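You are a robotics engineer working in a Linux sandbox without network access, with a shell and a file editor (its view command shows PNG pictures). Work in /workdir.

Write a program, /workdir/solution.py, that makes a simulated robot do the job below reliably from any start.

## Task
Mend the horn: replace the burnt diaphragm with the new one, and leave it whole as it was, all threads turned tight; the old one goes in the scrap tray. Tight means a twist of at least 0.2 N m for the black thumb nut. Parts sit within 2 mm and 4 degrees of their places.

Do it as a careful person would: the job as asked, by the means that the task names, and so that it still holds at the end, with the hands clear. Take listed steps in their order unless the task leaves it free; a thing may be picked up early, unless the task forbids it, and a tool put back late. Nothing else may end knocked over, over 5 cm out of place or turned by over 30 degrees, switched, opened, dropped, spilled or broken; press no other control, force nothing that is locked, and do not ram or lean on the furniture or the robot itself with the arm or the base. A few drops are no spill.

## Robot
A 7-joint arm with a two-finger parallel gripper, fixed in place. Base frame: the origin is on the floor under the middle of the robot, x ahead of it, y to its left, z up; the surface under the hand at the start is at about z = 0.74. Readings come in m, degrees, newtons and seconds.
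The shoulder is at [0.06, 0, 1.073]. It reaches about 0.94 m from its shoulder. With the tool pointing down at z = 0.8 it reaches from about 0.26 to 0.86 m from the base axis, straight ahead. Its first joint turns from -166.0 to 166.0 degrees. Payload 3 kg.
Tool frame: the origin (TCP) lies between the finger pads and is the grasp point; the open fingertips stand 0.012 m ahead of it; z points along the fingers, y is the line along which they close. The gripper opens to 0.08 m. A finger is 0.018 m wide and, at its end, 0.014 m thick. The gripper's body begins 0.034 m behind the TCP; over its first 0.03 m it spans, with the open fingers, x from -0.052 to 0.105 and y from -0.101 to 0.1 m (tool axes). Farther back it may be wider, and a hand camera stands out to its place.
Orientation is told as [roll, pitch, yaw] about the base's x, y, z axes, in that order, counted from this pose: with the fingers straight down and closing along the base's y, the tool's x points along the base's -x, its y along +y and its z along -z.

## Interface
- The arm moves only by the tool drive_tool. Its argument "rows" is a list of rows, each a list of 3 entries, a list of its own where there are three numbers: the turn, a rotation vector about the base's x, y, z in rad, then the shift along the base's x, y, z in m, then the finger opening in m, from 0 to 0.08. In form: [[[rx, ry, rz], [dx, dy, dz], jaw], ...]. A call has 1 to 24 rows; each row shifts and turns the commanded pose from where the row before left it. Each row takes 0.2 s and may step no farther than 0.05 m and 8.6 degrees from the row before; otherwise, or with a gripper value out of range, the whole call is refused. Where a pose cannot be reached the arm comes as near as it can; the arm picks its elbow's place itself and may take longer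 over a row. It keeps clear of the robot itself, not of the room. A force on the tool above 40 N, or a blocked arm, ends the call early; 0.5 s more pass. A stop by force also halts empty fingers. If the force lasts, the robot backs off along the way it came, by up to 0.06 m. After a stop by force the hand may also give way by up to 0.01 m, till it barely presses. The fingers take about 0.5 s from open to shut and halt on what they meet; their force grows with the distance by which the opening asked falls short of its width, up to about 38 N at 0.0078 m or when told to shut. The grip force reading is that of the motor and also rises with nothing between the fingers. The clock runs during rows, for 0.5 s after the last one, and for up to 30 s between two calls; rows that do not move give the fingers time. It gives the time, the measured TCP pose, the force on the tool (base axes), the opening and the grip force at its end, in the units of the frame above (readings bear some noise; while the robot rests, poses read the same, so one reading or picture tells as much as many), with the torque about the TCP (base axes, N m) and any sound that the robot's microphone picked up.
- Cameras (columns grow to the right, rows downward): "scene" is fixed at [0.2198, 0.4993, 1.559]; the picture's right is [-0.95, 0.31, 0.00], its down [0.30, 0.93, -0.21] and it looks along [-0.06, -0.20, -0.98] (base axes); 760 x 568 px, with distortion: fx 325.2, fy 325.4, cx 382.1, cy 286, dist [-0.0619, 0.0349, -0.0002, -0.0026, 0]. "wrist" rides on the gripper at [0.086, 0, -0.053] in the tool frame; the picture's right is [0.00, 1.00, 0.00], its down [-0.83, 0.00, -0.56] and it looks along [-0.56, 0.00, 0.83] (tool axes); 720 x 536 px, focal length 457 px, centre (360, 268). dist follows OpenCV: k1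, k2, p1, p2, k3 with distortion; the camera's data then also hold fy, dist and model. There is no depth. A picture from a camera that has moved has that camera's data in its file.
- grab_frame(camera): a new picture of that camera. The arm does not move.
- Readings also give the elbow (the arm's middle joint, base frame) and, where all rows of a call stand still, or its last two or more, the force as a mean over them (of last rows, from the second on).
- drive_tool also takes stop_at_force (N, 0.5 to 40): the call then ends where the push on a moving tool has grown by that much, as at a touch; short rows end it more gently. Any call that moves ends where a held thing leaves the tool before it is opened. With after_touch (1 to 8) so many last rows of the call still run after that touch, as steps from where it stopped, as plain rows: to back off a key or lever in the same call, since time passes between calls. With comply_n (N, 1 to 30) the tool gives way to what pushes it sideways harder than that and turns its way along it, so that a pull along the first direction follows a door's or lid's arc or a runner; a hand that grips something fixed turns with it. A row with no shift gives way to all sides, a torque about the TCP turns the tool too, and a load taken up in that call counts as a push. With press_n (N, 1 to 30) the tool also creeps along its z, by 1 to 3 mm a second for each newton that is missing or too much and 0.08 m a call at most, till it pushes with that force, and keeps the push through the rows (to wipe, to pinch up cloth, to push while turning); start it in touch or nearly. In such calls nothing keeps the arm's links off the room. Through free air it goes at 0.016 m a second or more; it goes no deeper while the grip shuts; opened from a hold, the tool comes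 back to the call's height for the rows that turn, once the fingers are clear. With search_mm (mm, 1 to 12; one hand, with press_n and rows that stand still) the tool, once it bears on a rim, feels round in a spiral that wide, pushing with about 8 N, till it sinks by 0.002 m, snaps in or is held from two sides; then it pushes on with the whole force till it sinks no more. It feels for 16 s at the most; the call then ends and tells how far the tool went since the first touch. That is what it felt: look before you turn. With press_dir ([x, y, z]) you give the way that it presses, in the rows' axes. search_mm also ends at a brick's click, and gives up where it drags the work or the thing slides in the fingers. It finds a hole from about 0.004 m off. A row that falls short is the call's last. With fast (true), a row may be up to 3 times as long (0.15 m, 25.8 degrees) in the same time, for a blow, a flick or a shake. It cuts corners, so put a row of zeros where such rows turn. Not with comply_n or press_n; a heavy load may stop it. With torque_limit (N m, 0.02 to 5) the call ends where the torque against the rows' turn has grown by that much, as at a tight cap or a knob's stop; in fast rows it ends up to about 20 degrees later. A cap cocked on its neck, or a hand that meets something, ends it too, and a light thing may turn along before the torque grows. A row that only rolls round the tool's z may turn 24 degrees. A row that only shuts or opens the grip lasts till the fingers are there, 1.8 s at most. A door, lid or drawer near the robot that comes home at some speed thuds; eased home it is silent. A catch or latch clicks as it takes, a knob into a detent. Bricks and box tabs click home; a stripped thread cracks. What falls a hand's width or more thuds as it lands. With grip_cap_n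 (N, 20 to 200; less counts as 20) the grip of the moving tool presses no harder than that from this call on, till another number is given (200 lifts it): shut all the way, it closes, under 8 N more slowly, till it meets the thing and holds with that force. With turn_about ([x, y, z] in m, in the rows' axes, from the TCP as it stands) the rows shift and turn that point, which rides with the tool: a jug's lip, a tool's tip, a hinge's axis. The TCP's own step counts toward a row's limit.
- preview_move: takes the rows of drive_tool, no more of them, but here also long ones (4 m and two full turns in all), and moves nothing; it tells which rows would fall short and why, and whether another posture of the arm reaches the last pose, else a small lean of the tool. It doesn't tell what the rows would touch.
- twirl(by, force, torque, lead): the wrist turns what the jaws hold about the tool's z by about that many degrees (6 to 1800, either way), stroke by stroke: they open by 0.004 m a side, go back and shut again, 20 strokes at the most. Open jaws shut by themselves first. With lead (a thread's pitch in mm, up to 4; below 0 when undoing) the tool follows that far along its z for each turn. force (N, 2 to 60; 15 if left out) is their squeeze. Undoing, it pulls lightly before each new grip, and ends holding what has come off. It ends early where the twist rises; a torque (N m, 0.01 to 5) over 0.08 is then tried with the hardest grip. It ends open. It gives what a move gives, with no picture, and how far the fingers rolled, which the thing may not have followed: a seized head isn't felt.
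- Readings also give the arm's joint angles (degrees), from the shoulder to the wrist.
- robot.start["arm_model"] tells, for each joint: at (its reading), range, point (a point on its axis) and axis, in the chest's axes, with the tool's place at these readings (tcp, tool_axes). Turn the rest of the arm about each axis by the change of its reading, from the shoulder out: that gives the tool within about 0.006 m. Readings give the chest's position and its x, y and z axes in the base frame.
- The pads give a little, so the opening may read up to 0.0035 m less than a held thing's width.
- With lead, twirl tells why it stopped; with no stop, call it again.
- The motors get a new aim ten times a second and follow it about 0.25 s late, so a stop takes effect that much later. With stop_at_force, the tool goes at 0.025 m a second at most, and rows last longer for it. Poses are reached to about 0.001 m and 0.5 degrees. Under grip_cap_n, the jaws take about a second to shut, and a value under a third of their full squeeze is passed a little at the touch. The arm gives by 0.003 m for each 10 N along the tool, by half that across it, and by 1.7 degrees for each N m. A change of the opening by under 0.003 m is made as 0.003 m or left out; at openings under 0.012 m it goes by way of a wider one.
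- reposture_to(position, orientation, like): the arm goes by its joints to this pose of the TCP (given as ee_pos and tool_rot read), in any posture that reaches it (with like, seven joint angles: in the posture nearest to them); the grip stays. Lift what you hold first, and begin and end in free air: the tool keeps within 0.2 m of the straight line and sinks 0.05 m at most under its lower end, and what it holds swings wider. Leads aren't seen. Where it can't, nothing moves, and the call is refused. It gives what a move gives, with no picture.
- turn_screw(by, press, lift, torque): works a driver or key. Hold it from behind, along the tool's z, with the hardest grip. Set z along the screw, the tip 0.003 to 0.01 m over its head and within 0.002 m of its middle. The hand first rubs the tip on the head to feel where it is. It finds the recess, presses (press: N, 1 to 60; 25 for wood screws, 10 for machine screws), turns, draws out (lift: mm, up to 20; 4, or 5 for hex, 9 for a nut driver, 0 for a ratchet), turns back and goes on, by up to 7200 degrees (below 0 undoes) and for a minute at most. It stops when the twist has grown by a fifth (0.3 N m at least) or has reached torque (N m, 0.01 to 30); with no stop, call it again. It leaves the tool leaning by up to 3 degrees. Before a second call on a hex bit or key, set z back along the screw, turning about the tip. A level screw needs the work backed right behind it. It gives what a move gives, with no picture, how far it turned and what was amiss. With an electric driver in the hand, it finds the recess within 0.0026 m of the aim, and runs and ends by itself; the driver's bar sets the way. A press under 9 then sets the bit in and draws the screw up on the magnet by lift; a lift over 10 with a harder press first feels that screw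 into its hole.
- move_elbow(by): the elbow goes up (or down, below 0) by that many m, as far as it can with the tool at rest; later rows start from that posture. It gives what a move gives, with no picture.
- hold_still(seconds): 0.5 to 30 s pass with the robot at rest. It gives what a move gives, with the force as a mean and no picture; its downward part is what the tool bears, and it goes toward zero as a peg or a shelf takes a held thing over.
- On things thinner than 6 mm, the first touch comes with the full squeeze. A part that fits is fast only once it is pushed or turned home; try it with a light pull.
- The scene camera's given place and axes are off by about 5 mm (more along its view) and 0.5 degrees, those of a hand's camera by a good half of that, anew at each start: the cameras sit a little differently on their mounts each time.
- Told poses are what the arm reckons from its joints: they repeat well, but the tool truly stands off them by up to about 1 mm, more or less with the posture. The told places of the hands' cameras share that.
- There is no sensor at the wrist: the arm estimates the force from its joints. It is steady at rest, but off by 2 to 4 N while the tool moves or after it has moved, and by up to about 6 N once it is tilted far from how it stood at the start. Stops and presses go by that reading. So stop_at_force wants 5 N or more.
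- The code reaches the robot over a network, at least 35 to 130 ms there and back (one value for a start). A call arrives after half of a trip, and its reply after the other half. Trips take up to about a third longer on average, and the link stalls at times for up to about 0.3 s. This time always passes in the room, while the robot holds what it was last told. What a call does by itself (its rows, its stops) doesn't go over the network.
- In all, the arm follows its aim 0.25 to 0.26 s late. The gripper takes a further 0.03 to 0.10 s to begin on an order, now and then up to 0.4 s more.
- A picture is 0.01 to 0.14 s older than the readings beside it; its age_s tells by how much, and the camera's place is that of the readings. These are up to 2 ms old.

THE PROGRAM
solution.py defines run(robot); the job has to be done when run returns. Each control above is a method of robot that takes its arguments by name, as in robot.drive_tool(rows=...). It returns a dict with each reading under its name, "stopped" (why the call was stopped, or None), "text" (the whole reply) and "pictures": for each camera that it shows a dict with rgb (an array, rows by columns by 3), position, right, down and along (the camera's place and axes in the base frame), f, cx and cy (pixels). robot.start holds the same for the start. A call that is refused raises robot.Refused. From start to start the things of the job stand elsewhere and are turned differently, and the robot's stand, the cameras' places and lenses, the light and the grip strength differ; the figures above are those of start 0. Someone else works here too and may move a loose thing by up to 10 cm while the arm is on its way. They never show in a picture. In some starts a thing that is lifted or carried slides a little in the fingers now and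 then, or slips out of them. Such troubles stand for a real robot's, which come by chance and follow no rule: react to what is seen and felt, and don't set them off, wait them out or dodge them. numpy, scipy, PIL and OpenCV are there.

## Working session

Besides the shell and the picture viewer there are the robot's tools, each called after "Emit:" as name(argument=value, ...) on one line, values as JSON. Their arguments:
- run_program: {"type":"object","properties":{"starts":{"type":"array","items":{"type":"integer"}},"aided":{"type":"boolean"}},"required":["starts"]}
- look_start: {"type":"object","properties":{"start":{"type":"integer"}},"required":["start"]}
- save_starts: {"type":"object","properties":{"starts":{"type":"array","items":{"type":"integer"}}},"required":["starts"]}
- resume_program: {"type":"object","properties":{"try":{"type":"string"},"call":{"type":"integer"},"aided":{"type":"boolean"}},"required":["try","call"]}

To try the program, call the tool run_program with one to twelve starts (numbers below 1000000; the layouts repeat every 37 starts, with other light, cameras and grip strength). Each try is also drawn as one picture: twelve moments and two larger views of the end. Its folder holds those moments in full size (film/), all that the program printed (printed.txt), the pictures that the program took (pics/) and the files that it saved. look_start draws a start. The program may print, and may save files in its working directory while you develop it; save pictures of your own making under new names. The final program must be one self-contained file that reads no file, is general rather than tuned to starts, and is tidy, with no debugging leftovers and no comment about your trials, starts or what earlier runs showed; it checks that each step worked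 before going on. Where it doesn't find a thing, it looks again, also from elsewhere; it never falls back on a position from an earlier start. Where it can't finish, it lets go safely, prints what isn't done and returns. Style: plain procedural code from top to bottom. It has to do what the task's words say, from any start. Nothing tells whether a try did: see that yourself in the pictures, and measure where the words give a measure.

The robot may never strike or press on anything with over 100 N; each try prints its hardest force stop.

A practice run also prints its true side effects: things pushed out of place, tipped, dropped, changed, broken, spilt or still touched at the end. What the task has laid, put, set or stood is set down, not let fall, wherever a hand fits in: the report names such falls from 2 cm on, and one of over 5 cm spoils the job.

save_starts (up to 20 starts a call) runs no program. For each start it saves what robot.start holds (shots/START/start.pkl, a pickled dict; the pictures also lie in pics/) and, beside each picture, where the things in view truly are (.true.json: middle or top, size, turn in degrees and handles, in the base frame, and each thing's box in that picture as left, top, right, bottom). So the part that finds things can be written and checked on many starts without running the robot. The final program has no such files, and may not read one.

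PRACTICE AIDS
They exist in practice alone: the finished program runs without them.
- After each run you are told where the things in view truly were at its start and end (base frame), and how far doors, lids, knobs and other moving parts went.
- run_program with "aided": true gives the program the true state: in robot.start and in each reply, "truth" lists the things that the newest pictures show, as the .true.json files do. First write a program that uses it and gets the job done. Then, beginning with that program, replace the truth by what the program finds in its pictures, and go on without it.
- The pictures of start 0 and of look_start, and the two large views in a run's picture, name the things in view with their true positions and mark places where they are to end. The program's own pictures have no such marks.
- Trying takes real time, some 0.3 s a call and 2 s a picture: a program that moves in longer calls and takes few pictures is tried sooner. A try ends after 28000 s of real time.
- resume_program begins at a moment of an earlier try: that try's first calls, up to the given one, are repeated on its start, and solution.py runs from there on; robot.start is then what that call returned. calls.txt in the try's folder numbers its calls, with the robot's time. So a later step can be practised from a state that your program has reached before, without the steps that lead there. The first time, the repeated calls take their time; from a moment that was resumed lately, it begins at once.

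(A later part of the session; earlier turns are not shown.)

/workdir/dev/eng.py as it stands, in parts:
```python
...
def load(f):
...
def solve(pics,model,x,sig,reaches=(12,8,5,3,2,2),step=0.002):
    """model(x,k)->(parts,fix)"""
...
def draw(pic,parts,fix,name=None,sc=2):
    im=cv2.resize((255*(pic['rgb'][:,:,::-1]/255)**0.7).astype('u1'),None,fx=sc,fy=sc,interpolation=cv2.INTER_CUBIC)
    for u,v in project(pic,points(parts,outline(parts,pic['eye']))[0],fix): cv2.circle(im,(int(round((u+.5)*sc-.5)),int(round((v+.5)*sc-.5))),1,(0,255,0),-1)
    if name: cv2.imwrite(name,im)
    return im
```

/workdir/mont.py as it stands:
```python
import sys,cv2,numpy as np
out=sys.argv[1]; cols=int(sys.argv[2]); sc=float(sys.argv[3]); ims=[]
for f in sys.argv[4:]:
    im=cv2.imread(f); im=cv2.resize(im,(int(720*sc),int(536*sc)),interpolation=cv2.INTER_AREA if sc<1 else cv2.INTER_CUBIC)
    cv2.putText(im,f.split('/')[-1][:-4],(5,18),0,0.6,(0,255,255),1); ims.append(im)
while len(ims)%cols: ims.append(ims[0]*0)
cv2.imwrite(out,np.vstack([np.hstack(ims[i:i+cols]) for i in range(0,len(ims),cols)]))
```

View /workdir/view/a.png

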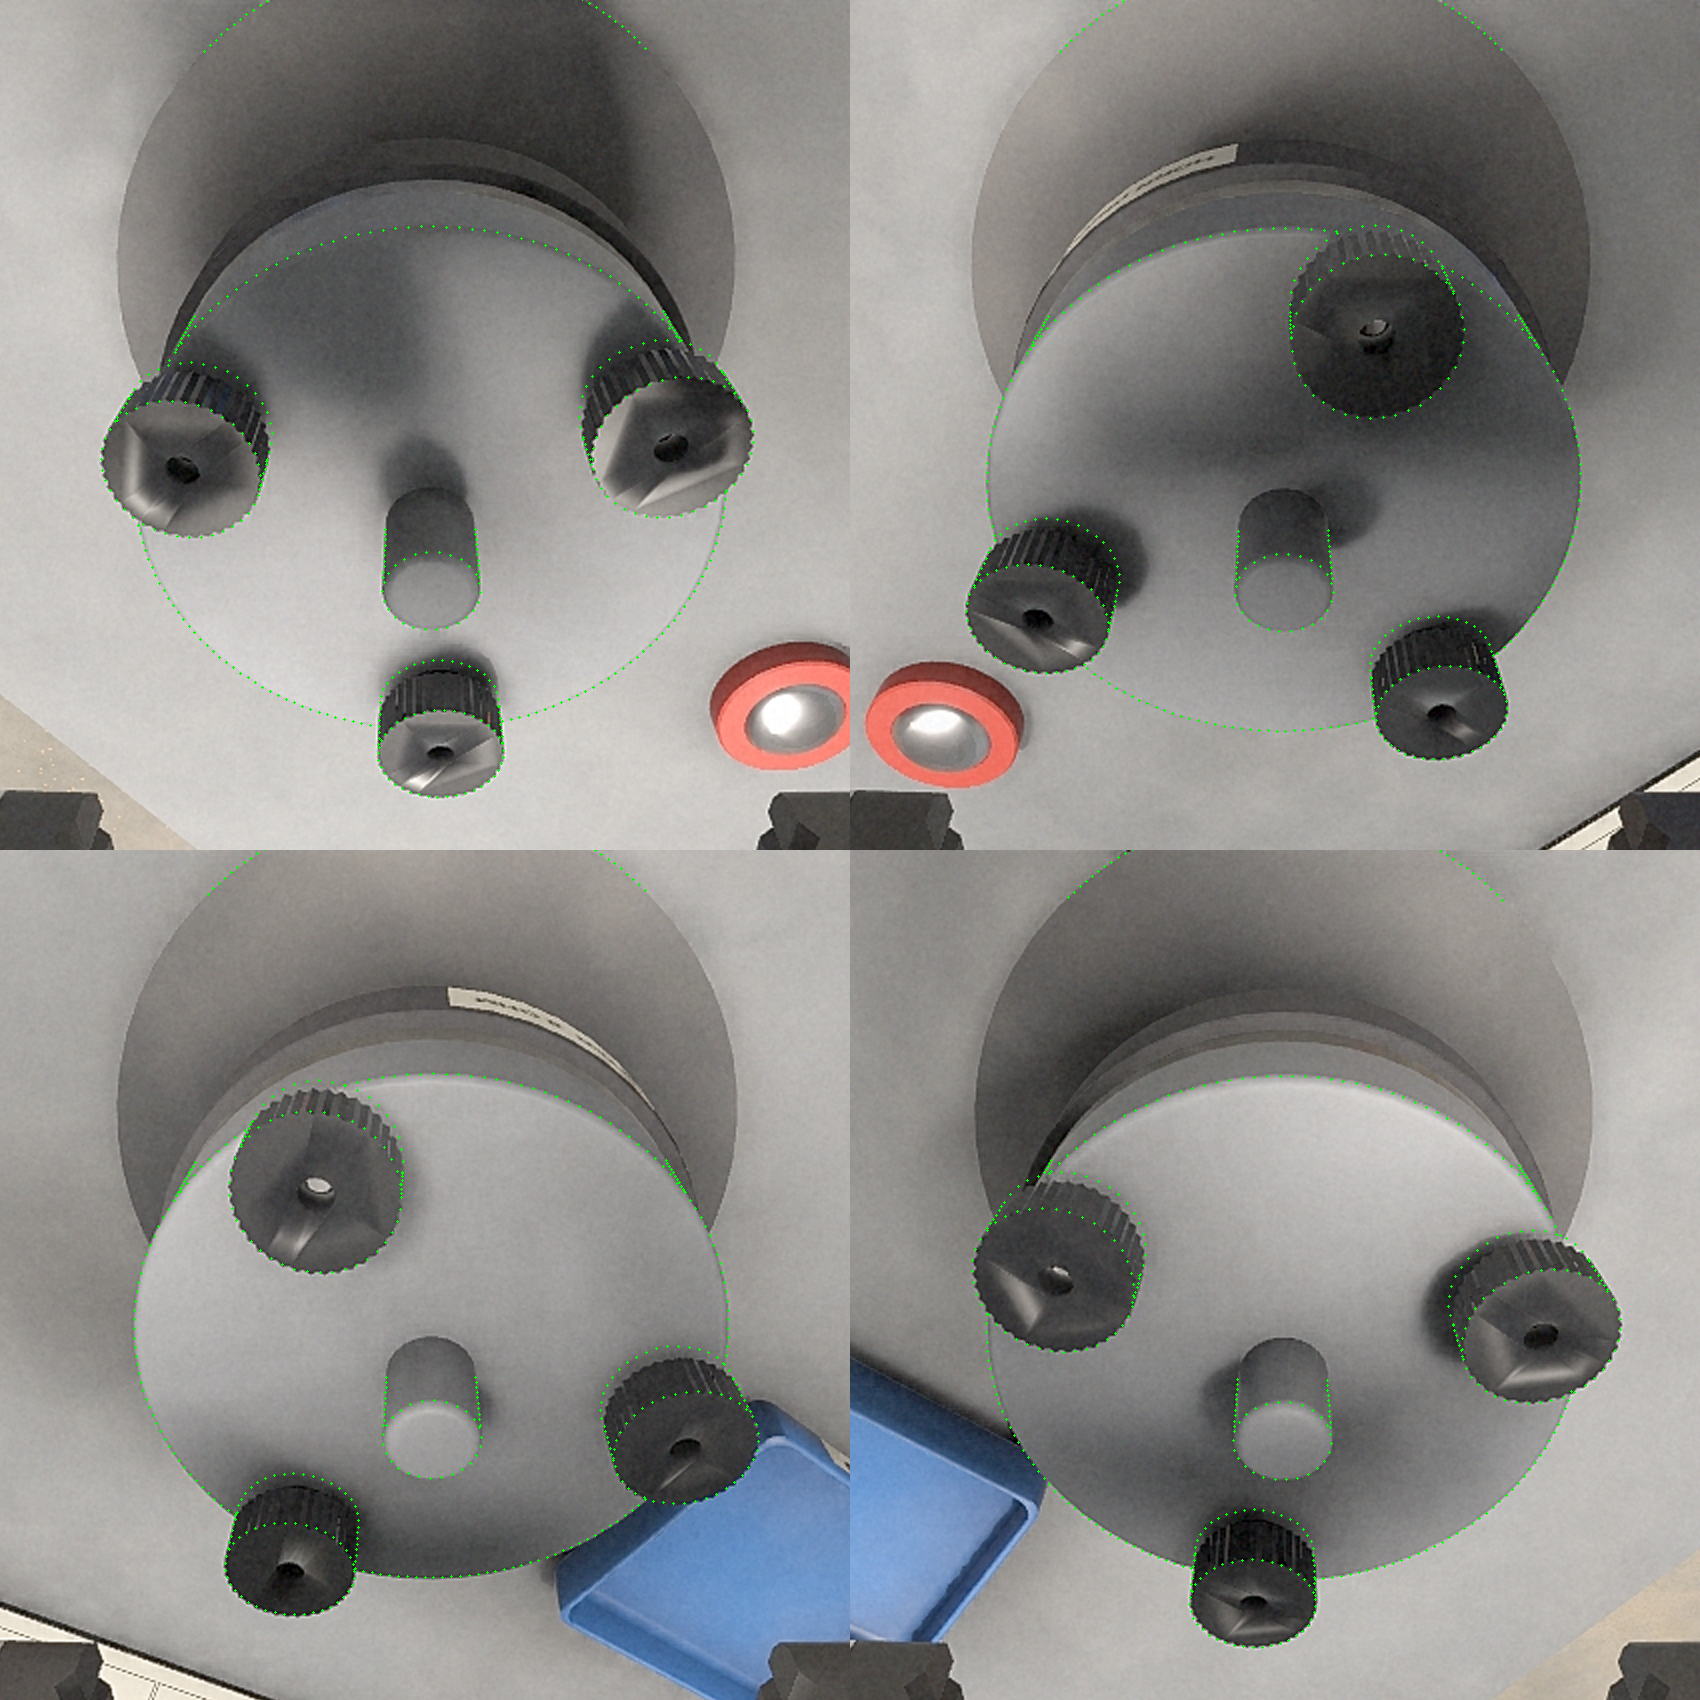

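```bash
cd /workdir/dev && cat > g1.py <<'E'
from eng import *
np.set_printoptions(precision=2,suppress=True,linewidth=200)
def truth(s):
    T=json.load(open(f'../shots/{s}/pics/000_scene.true.json'))['things']; return [t for t in T if t['name']=='horn driver'][0]
names='x y yaw rflare zflare rcov zcov rnut znut0 znut1 rpeg zpeg rstud'.split()
def model(x,k):
    X,Y,a,rf,zf,rc,zc,rn,zn0,zn1,rp,zp,rs=x[:13]
    P=[(X,Y,rf,0.74,zf,'t'),(X,Y,rc,0.832,zc,'t'),(X,Y,rp,0.854,zp,'bts'),(X,Y,0.059,0.79,0.832,'')]
    for i in range(3):
        t=a+np.radians(90+120*i); P.append((X+rs*np.cos(t),Y+rs*np.sin(t),rn,zn0,zn1,'bts'))
    return P,x[13:19]
for s in (0,3,8,20,22,32):
    fs=sorted(glob.glob(f'../runs/008_start{s}/pics/*wrist.png'))[-4:]; pics=[load(f) for f in fs]; t=truth(s)
    x=[*t['centre'][:2],np.radians(t['yaw']),0.088,0.742,0.056,0.8535,0.0127,0.857,0.87,0.0085,0.875,0.046]+[0]*6
    sig=np.array([.003,.003,.03]+[0]*10+[.003]*3+[.006]*3)
    x,obs,r,w=solve(pics,model,x,sig)
    print(s,t['centre'],'dxy',(x[:2]-t['centre'][:2])*1e3,np.degrees(x[2])-t['yaw'],'fix',x[13:16]*1e3,np.degrees(x[16:19]),'rms',np.median(abs(r[w>0.3])).round(2),(w*(abs(r)<1.2)).mean().round(2))
    sig[3:13]=0.002; sig[9]=0;sig[12]=0;sig[3]=0
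    x,obs,r,w=solve(pics,model,x,sig,(3,2,2,2))
    print('   ',x[3:13]*1e3,'fix',x[13:16]*1e3,np.degrees(x[16:19]),np.median(abs(r[w>0.3])).round(2))
    for k,p in enumerate(pics):
        y,obs,r,w=solve([p],model,x,[.003,.003,.03]+[0]*16,(3,2,2,2)); print('       ',(y[:2]-x[:2])*1e3,np.degrees(y[2]-x[2]).round(2),np.median(abs(r[w>0.3])).round(2))
    if s==32: cv2.imwrite('../view/a.png',np.vstack([np.hstack([draw(pics[i+j],*model(x,0))[:850,300:1150] for i in (0,1)]) for j in (0,2)]))
E
time python3 g1.py; cat ../runs/008_start32/printed.txt | cut -c1-200
```

```text
0 [0.484, 0.447, 0.801] dxy [-0.03 -0.57] 0.17216346832759355 fix [-1.59 -2.05 -8.49] [-0.1  -0.14 -0.02] rms 0.58 0.64
    [ 88.   744.86  55.79 853.43  12.84 859.2  870.     8.42 874.87  46.  ] fix [-1.47 -1.42 -8.46] [ 0.09 -0.18  0.  ] 0.33
        [-0.11  0.04] -0.02 0.36
        [-0.03 -0.08] 0.07 0.19
        [-0.09  0.19] -0.04 0.28
        [ 0.12 -0.05] -0.0 0.28
3 [0.537, 0.536, 0.801] dxy [-0.9   0.13] 0.05549407608399193 fix [-1.98  2.81 -1.51] [-0.15  0.01  0.12] rms 0.57 0.58
    [ 88.   744.64  55.87 853.34  12.69 859.23 870.     8.39 874.91  46.  ] fix [-1.8   3.6  -1.44] [ 0.13 -0.05  0.15] 0.41
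        [0.26 0.27] -0.16 0.65
        [-0.08 -0.06] -0.01 0.25
        [ 0.14 -0.04] 0.07 0.29
        [-0.26 -0.08] -0.01 0.29
8 [0.563, 0.575, 0.801] dxy [-1.67 -0.46] 0.24471438171187643 fix [-0.27 -1.4  -6.02] [-0.46 -0.03  0.04] rms 0.52 0.63
    [ 88.   744.62  55.79 853.42  12.75 859.19 870.     8.37 874.91  46.  ] fix [-0.39 -0.76 -5.9 ] [-0.25  0.    0.08] 0.39
        [-0.08 -0.04] 0.07 0.5
        [0.15 0.28] -0.03 0.31
        [ 0.14 -0.13] -0.07 0.26
        [-0.07 -0.  ] 0.02 0.25
20 [0.557, 0.575, 0.801] dxy [0.46 0.24] 0.23460517805329317 fix [-3.36  0.41 -1.14] [-0.28 -0.01  0.07] rms 0.57 0.61
    [ 88.   744.79  55.77 853.28  12.77 859.21 870.     8.42 874.84  46.  ] fix [-3.59  1.34 -1.03] [0.02 0.08 0.04] 0.4
        [ 0.37 -0.04] 0.07 0.41
        [ 0.05 -0.03] -0.04 0.3
        [-0.14 -0.11] -0.04 0.26
        [-0.03  0.19] 0.05 0.3
22 [0.545, 0.592, 0.801] dxy [-0.53 -0.51] 0.3960272532139548 fix [-1.94 -2.07 -3.15] [-0.28  0.06  0.11] rms 0.52 0.6
    [ 88.   744.78  55.8  853.49  12.83 859.1  870.     8.39 874.97  46.  ] fix [-1.73 -1.42 -3.07] [-0.09 -0.01  0.08] 0.34
        [ 0.25 -0.06] -0.0 0.81
        [-0.03  0.02] 0.04 0.2
        [ 0.1  -0.06] -0.02 0.24
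        [-0.11 -0.02] -0.02 0.24
32 [0.666, 0.044, 0.801] dxy [0.24 3.41] -0.39449639496261923 fix [-1.68 -1.26  0.72] [-0.18 -0.02  0.  ] rms 0.64 0.6
    [ 88.   744.81  55.79 853.42  12.74 858.93 870.     8.37 874.9   46.  ] fix [-1.57 -0.44  0.9 ] [ 0.09 -0.06 -0.  ] 0.42
        [-0.36  0.25] -0.13 0.47
        [0.05 0.08] -0.01 0.31
        [0.16 0.07] 0.12 0.34
        [-0.02 -0.23] -0.18 0.31
horn t 8.1 p [0.6647, 0.0483, 0.9381] [0.0, 0.0, -75.7] F [0.6, 0.8, 1.4] T [-0.25, -0.03, 0.05] w 0.0799 0.1 stop None
horn t 10.9 p [0.6613, 0.0432, 0.9399] [0.0, 0.3, 4.2] F [-0.2, 0.3, -0.1] T [-0.18, 0.16, 0.13] w 0.0799 0.0 stop None
horn t 13.7 p [0.6655, 0.0395, 0.9386] [0.1, 0.0, 84.2] F [-0.3, 1.4, -1.1] T [-0.2, 0.11, 0.15] w 0.0799 0.0 stop None
horn t 16.8 p [0.6704, 0.0436, 0.9398] [0.1, 0.0, 174.3] F [-1.3, -0.7, -0.2] T [-0.13, -0.24, 0.11] w 0.0799 0.0 stop None
wall 1798415892.4577134 1798415910.019598
real	0m2.411s
user	0m2.444s
sys	0m0.123s
```

```bash
cd /workdir && python3 mont.py view/a.png 3 0.8 runs/004_start11/pics/*wrist.png; grep -n "" runs/010_start11/printed.txt | cut -c1-170 | tail -42
```

```text
47:lift t 378.4 p [0.4567, 0.4529, 0.8941] [0.1, 0.4, -160.3] F [-1.5, 0.0, -1.9] T [0.02, -0.08, -0.17] w 0.0245 40.7 stop None
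48:--- over time: 384.9 | ee_pos: [0.3201, 0.3201, 0.921] | tool_rot: [-0.1, 0.0, 39.8] | contact_force: [0.5, 0.5, -1.3] | ft_torque: [-0.21, 0.07, -0.09] | gripper_widt
49:down t 388.3 p [0.3202, 0.3197, 0.7553] [0.1, 0.0, 39.8] F [-2.0, -0.6, -2.2] T [-0.19, -0.19, 0.15] w 0.0245 41.4 stop stopped in row 6: the force on the tool changed
50:     horn driver [0.417, 0.475, 0.801] 1.0 0
51:     diaphragm [0.564, 0.577, 0.749] -95.0 0
52:     driver cover [0.417, 0.475, 0.854] 1.0 0
53:     black thumb nut [0.26, 0.35, 0.748] 84.0 0
54:     black thumb nut [0.2, 0.351, 0.748] 175.0 0
55:     black thumb nut [0.321, 0.321, 0.748] 83.0 0
56:horn t 393.8 p [0.4123, 0.4752, 0.9387] [-0.4, 0.2, -0.1] F [-1.6, 0.0, -3.1] T [-0.2, -0.27, -0.03] w 0.0446 0.0 stop None
57:horn t 396.9 p [0.4173, 0.4708, 0.9389] [0.0, -0.2, 90.3] F [-1.7, 2.2, -1.6] T [-0.22, -0.16, -0.01] w 0.0446 0.0 stop None
58:above t 399.3 p [0.4174, 0.4743, 0.9301] [0.3, -0.1, 29.5] F [-1.5, 1.0, -1.8] T [-0.32, -0.05, -0.06] w 0.0395 0.0 stop None
59:down t 402.4 p [0.4163, 0.4746, 0.869] [0.3, -0.1, 29.7] F [-1.5, 3.0, -0.9] T [-0.41, -0.02, -0.2] w 0.0395 0.1 stop None
60:--- grip time: 403.4 | ee_pos: [0.4163, 0.4746, 0.8691] | tool_rot: [0.2, -0.1, 29.7] | contact_force: [-1.5, 3.6, -0.8] | mean force: [-1.44, 3.17, -0.76] | ft_torque
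61:     horn driver [0.417, 0.475, 0.801] 1.0 0
62:     diaphragm [0.564, 0.577, 0.749] -95.0 0
63:     driver cover [0.417, 0.476, 0.854] 1.0 0
64:     black thumb nut [0.26, 0.35, 0.748] 84.0 0
65:     black thumb nut [0.321, 0.321, 0.748] 83.0 0
66:--- lift time: 406.7 | ee_pos: [0.4182, 0.4749, 0.9297] | tool_rot: [0.3, -0.1, 29.7] | contact_force: [-0.9, 1.0, -5.5] | ft_torque: [-0.27, -0.06, -0.02] | gripper_w
67:     horn driver [0.417, 0.475, 0.802] 1.0 0
68:     diaphragm [0.564, 0.577, 0.749] -95.0 0
69:     driver cover [0.418, 0.476, 0.915] 1.0 0
70:     black thumb nut [0.26, 0.35, 0.748] 84.0 0
71:     black thumb nut [0.321, 0.321, 0.748] 83.0 0
72:carry t 409.1 p [0.5796, 0.3504, 0.9302] [0.0, 0.0, 89.5] F [0.5, 2.1, -4.8] T [-0.27, 0.11, -0.06] w 0.0167 41.1 stop None
73:carry t 410.5 p [0.5801, 0.3501, 0.7942] [-0.1, 0.0, 90.0] F [-1.6, 1.0, -2.9] T [-0.21, -0.24, 0.19] w 0.0167 40.8 stop None
74:--- down time: 412.3 | ee_pos: [0.5807, 0.3505, 0.7766] | tool_rot: [-0.1, 0.0, 90.0] | contact_force: [-0.4, 0.4, -2.2] | ft_torque: [0.01, 0.27, 0.18] | gripper_widt
75:     horn driver [0.417, 0.475, 0.802] 1.0 0
76:     diaphragm [0.564, 0.577, 0.749] -95.0 0
77:     driver cover [0.58, 0.352, 0.762] 61.0 0
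78:     black thumb nut [0.26, 0.35, 0.748] 84.0 0
79:     black thumb nut [0.321, 0.321, 0.748] 83.0 0
80:     horn driver [0.417, 0.475, 0.802] 1.0 0
81:     diaphragm [0.564, 0.577, 0.749] -95.0 0
82:     driver cover [0.58, 0.352, 0.762] 61.0 0
83:     black thumb nut [0.26, 0.35, 0.748] 84.0 0
84:     black thumb nut [0.321, 0.321, 0.748] 83.0 0
85:horn t 417.5 p [0.4169, 0.4652, 0.9277] [-0.2, 0.1, 90.0] F [0.3, 0.7, -1.7] T [0.03, 0.05, -0.16] w 0.0397 0.0 stop None
86:horn t 419.9 p [0.4095, 0.4698, 0.9274] [0.0, -0.1, 30.0] F [-0.5, 1.8, -4.5] T [-0.22, -0.06, -0.12] w 0.0397 0.1 stop None
87:horn t 421.4 p [0.4482, 0.4925, 0.9212] [0.4, 30.2, 30.2] F [0.5, 3.1, -2.0] T [-0.43, 0.34, 0.08] w 0.0397 0.1 stop None
88:[{'name': 'diaphragm', 'centre': [0.564, 0.577, 0.749], 'size': [0.058, 0.058, 0.018], 'yaw': -95.0, 'tilt': 0, 'foot_top_z': [0.74, 0.758]}, {'name': 'burnt diaphragm
```

View /workdir/view/a.png

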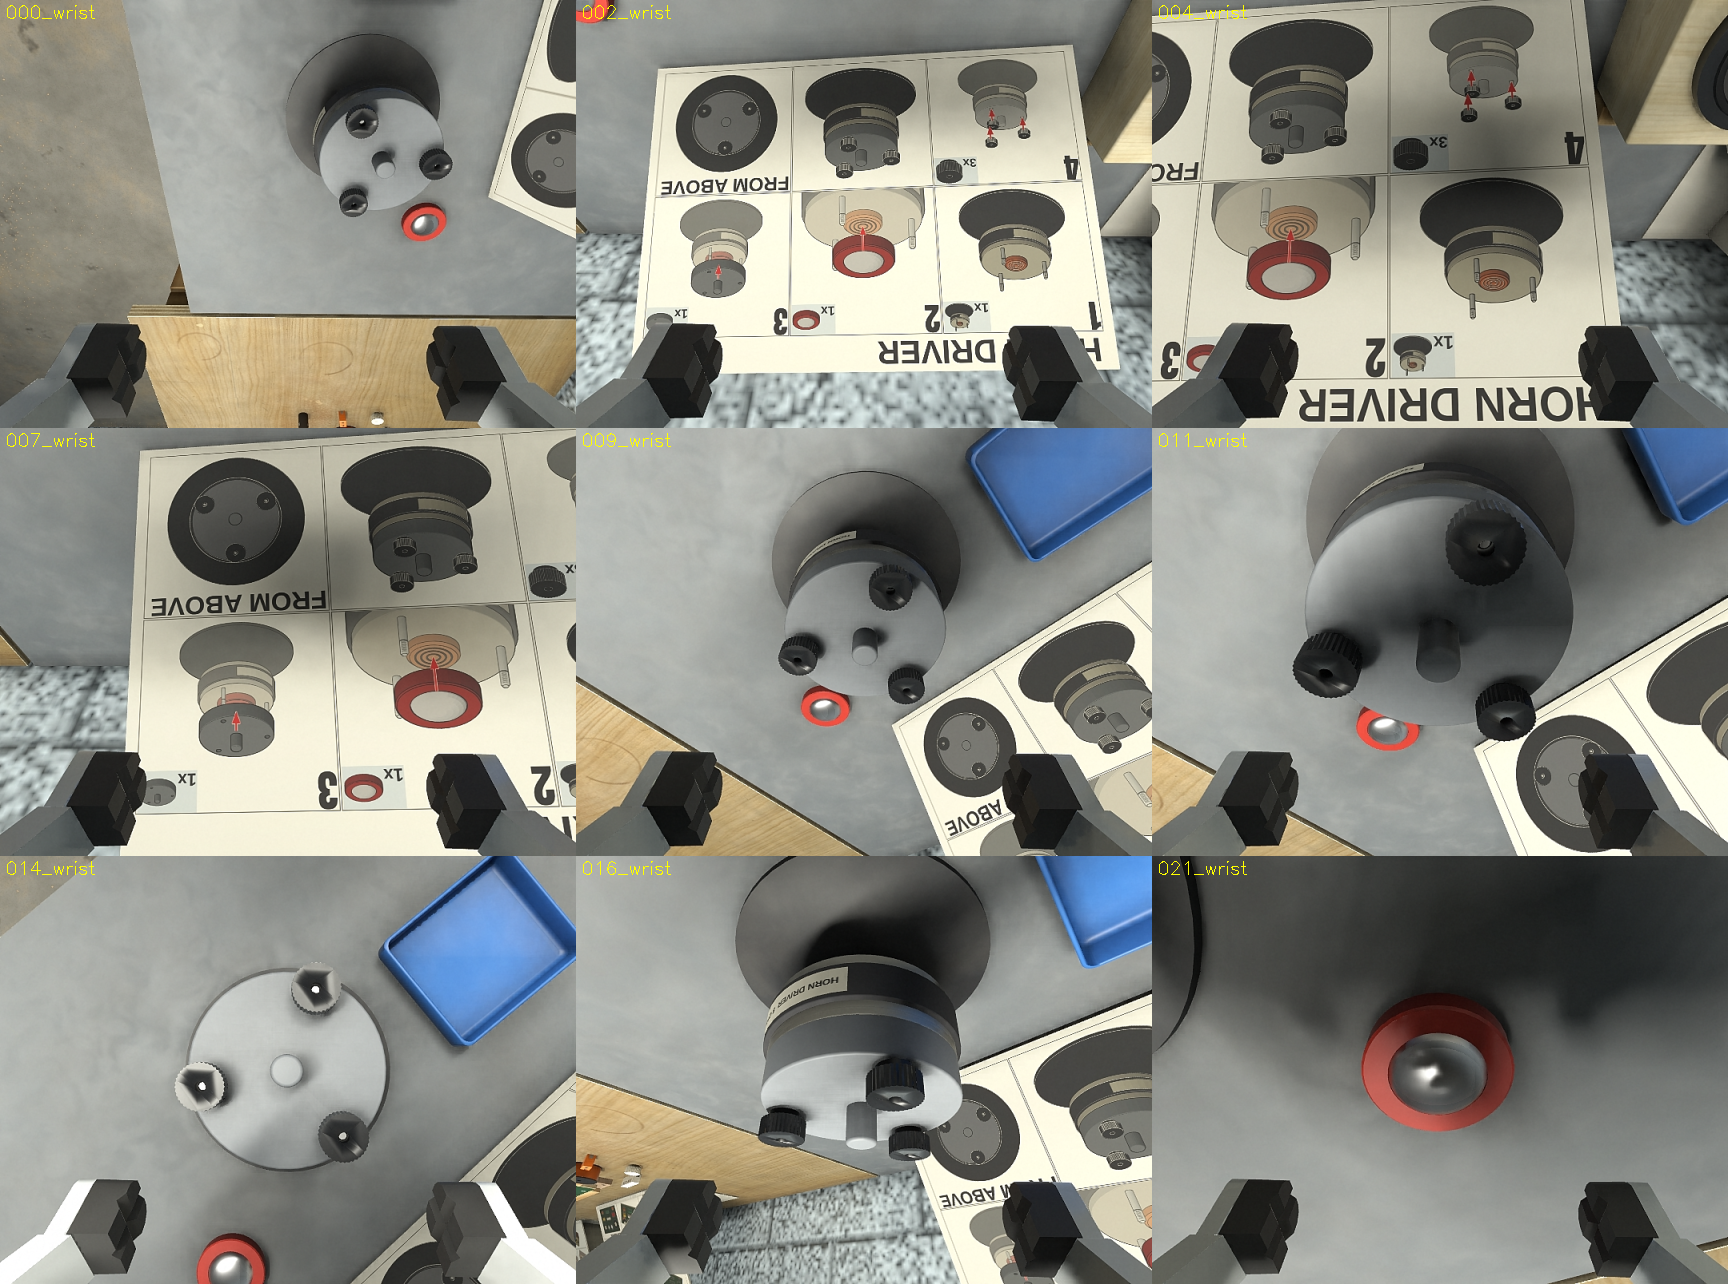

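```bash
cd /workdir/dev && cat > g2.py <<'E'
from eng import *
np.set_printoptions(precision=2,suppress=True,linewidth=200)
G=dict(X=0.417,Y=0.475,a=0.017,rpl=0.056,zpl=0.832,rst=0.003,zst=0.863,rring=0.029,zring=0.846,rin=0.0185,rboss=0.018,zboss=0.84,rhole=0.0037,cx=0.58,cy=0.352,ca=1.065,dx=0.564,dy=0.577,nx=0.321,ny=0.321,rcb=0.056,ox=0.417,oy=0.475,rnh=0.003,zcb=0.74,f0=0,f1=0,f2=0,f3=0,f4=0,f5=0)
K=list(G)
L=[('004',9,'full'),('004',11,'full'),('004',14,'full'),('004',16,'full'),('010',134,'cov'),('010',136,'cov'),('010',150,'cover'),('010',153,'dia'),('010',155,'dia'),('010',157,'dia'),('011',182,'boss'),('011',184,'boss'),('011',186,'ring'),('011',188,'ring'),('004',21,'ring'),('010',131,'nut')]
pics=[load(f'../runs/{r}_start11/pics/{n:03d}_wrist.png') for r,n,_ in L]
def model(x,k):
    g=type('G',(),dict(zip(K,x))); kind=L[k][2]; X,Y=g.X,g.Y
    def three(X,Y,a): return [(X+0.046*np.cos(a+np.radians(90+120*i)),Y+0.046*np.sin(a+np.radians(90+120*i))) for i in range(3)]
    P=[(X,Y,0.088,0.74,0.7447,'t'),(X,Y,0.057,0.79,0.826,'')]
    if kind in('full','cov'):
        P+=[(X,Y,0.0558,0.832,0.8534,'t'),(X,Y,0.0084,0.854,0.8749,'bts')]
        for u,v in three(X,Y,g.a): P+=[(u,v,0.01277,0.8592,0.87,'bts'),(u,v,g.rnh,0.87,0.87,'t')] if kind=='full' else [(u,v,g.rst,0.854,g.zst,'ts')]
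    if kind in('dia','boss'):
        P+=[(X,Y,g.rpl,0.826,g.zpl,'t')]+[(u,v,g.rst,0.832,g.zst,'bts') for u,v in three(X,Y,g.a)]
        P+=[(g.ox,g.oy,g.rring,0.832,g.zring,'bts'),(g.ox,g.oy,g.rin,g.zring,g.zring,'t')] if kind=='dia' else [(X,Y,g.rboss,0.832,g.zboss,'bts')]
    if kind=='cover': P=[(g.cx,g.cy,0.0558,g.zcb,0.7614,'bts'),(g.cx,g.cy,0.0084,0.762,0.7829,'bts')]+[(u,v,g.rhole,0.762,0.762,'t') for u,v in three(g.cx,g.cy,g.ca)]
    if kind=='ring': P=[(g.dx,g.dy,g.rring,0.74,g.zring-0.092,'bts'),(g.dx,g.dy,g.rin,g.zring-0.092,g.zring-0.092,'t')]
    if kind=='nut': P=[(g.nx,g.ny,0.01277,0.7452,0.756,'bts')]
    return P,x[-6:]
x=np.array(list(G.values()),float); sig=np.array([0.002]*len(K)); sig[[K.index(k) for k in('a','ca')]]=0.02; sig[-3:]=0.006; sig[-6:-3]=0.004
s0=sig.copy(); s0[[K.index(k) for k in 'rpl zpl rst zst rring zring rin rboss zboss rhole rcb rnh zcb'.split()]]=0
x,obs,r,w=solve(pics,model,x,s0,step=0.0015)
x,obs,r,w=solve(pics,model,x,sig,(6,4,3,2,2,2),step=0.0015)
print({k:round(float(v)*1e3,2) for k,v in zip(K,x)})
i=0
for l,o in zip(L,obs):
    n=len(o[3]); print(l,n,np.median(abs(r[i:i+n][o[3]>.3])).round(2),(o[3]*(abs(r[i:i+n])<1.2)).mean().round(2)); i+=n
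cv2.imwrite('../view/a.png',np.vstack([np.hstack([draw(pics[i],*model(x,i))[60:800,400:1060] for i in j]) for j in ((5,6,7),(11,13,15))]))
E
time python3 g2.py
```

```text
{'X': 418.07, 'Y': 474.17, 'a': 11.15, 'rpl': 55.46, 'zpl': 831.88, 'rst': 2.98, 'zst': 861.94, 'rring': 28.94, 'zring': 843.37, 'rin': 18.96, 'rboss': 18.42, 'zboss': 838.11, 'rhole': 3.67, 'cx': 581.16, 'cy': 350.95, 'ca': 1068.05, 'dx': 564.93, 'dy': 575.86, 'nx': 321.79, 'ny': 320.32, 'rcb': 56.0, 'ox': 418.29, 'oy': 474.24, 'rnh': 2.77, 'zcb': 739.19, 'f0': 0.77, 'f1': -0.9, 'f2': 2.01, 'f3': -0.22, 'f4': -4.88, 'f5': -5.58}
('004', 9, 'full') 839 0.35 0.79
('004', 11, 'full') 716 0.39 0.76
('004', 14, 'full') 834 0.34 0.82
('004', 16, 'full') 790 0.33 0.83
('010', 134, 'cov') 536 0.52 0.63
('010', 136, 'cov') 528 0.24 0.82
('010', 150, 'cover') 461 0.27 0.84
('010', 153, 'dia') 856 0.34 0.85
('010', 155, 'dia') 851 0.41 0.83
('010', 157, 'dia') 965 0.35 0.86
('011', 182, 'boss') 710 0.18 0.86
('011', 184, 'boss') 711 0.42 0.77
('011', 186, 'ring') 266 0.2 0.85
('011', 188, 'ring') 266 0.35 0.8
('004', 21, 'ring') 265 0.29 0.82
('010', 131, 'nut') 94 0.4 0.83
real	0m2.111s
user	0m3.183s
sys	0m0.227s
```

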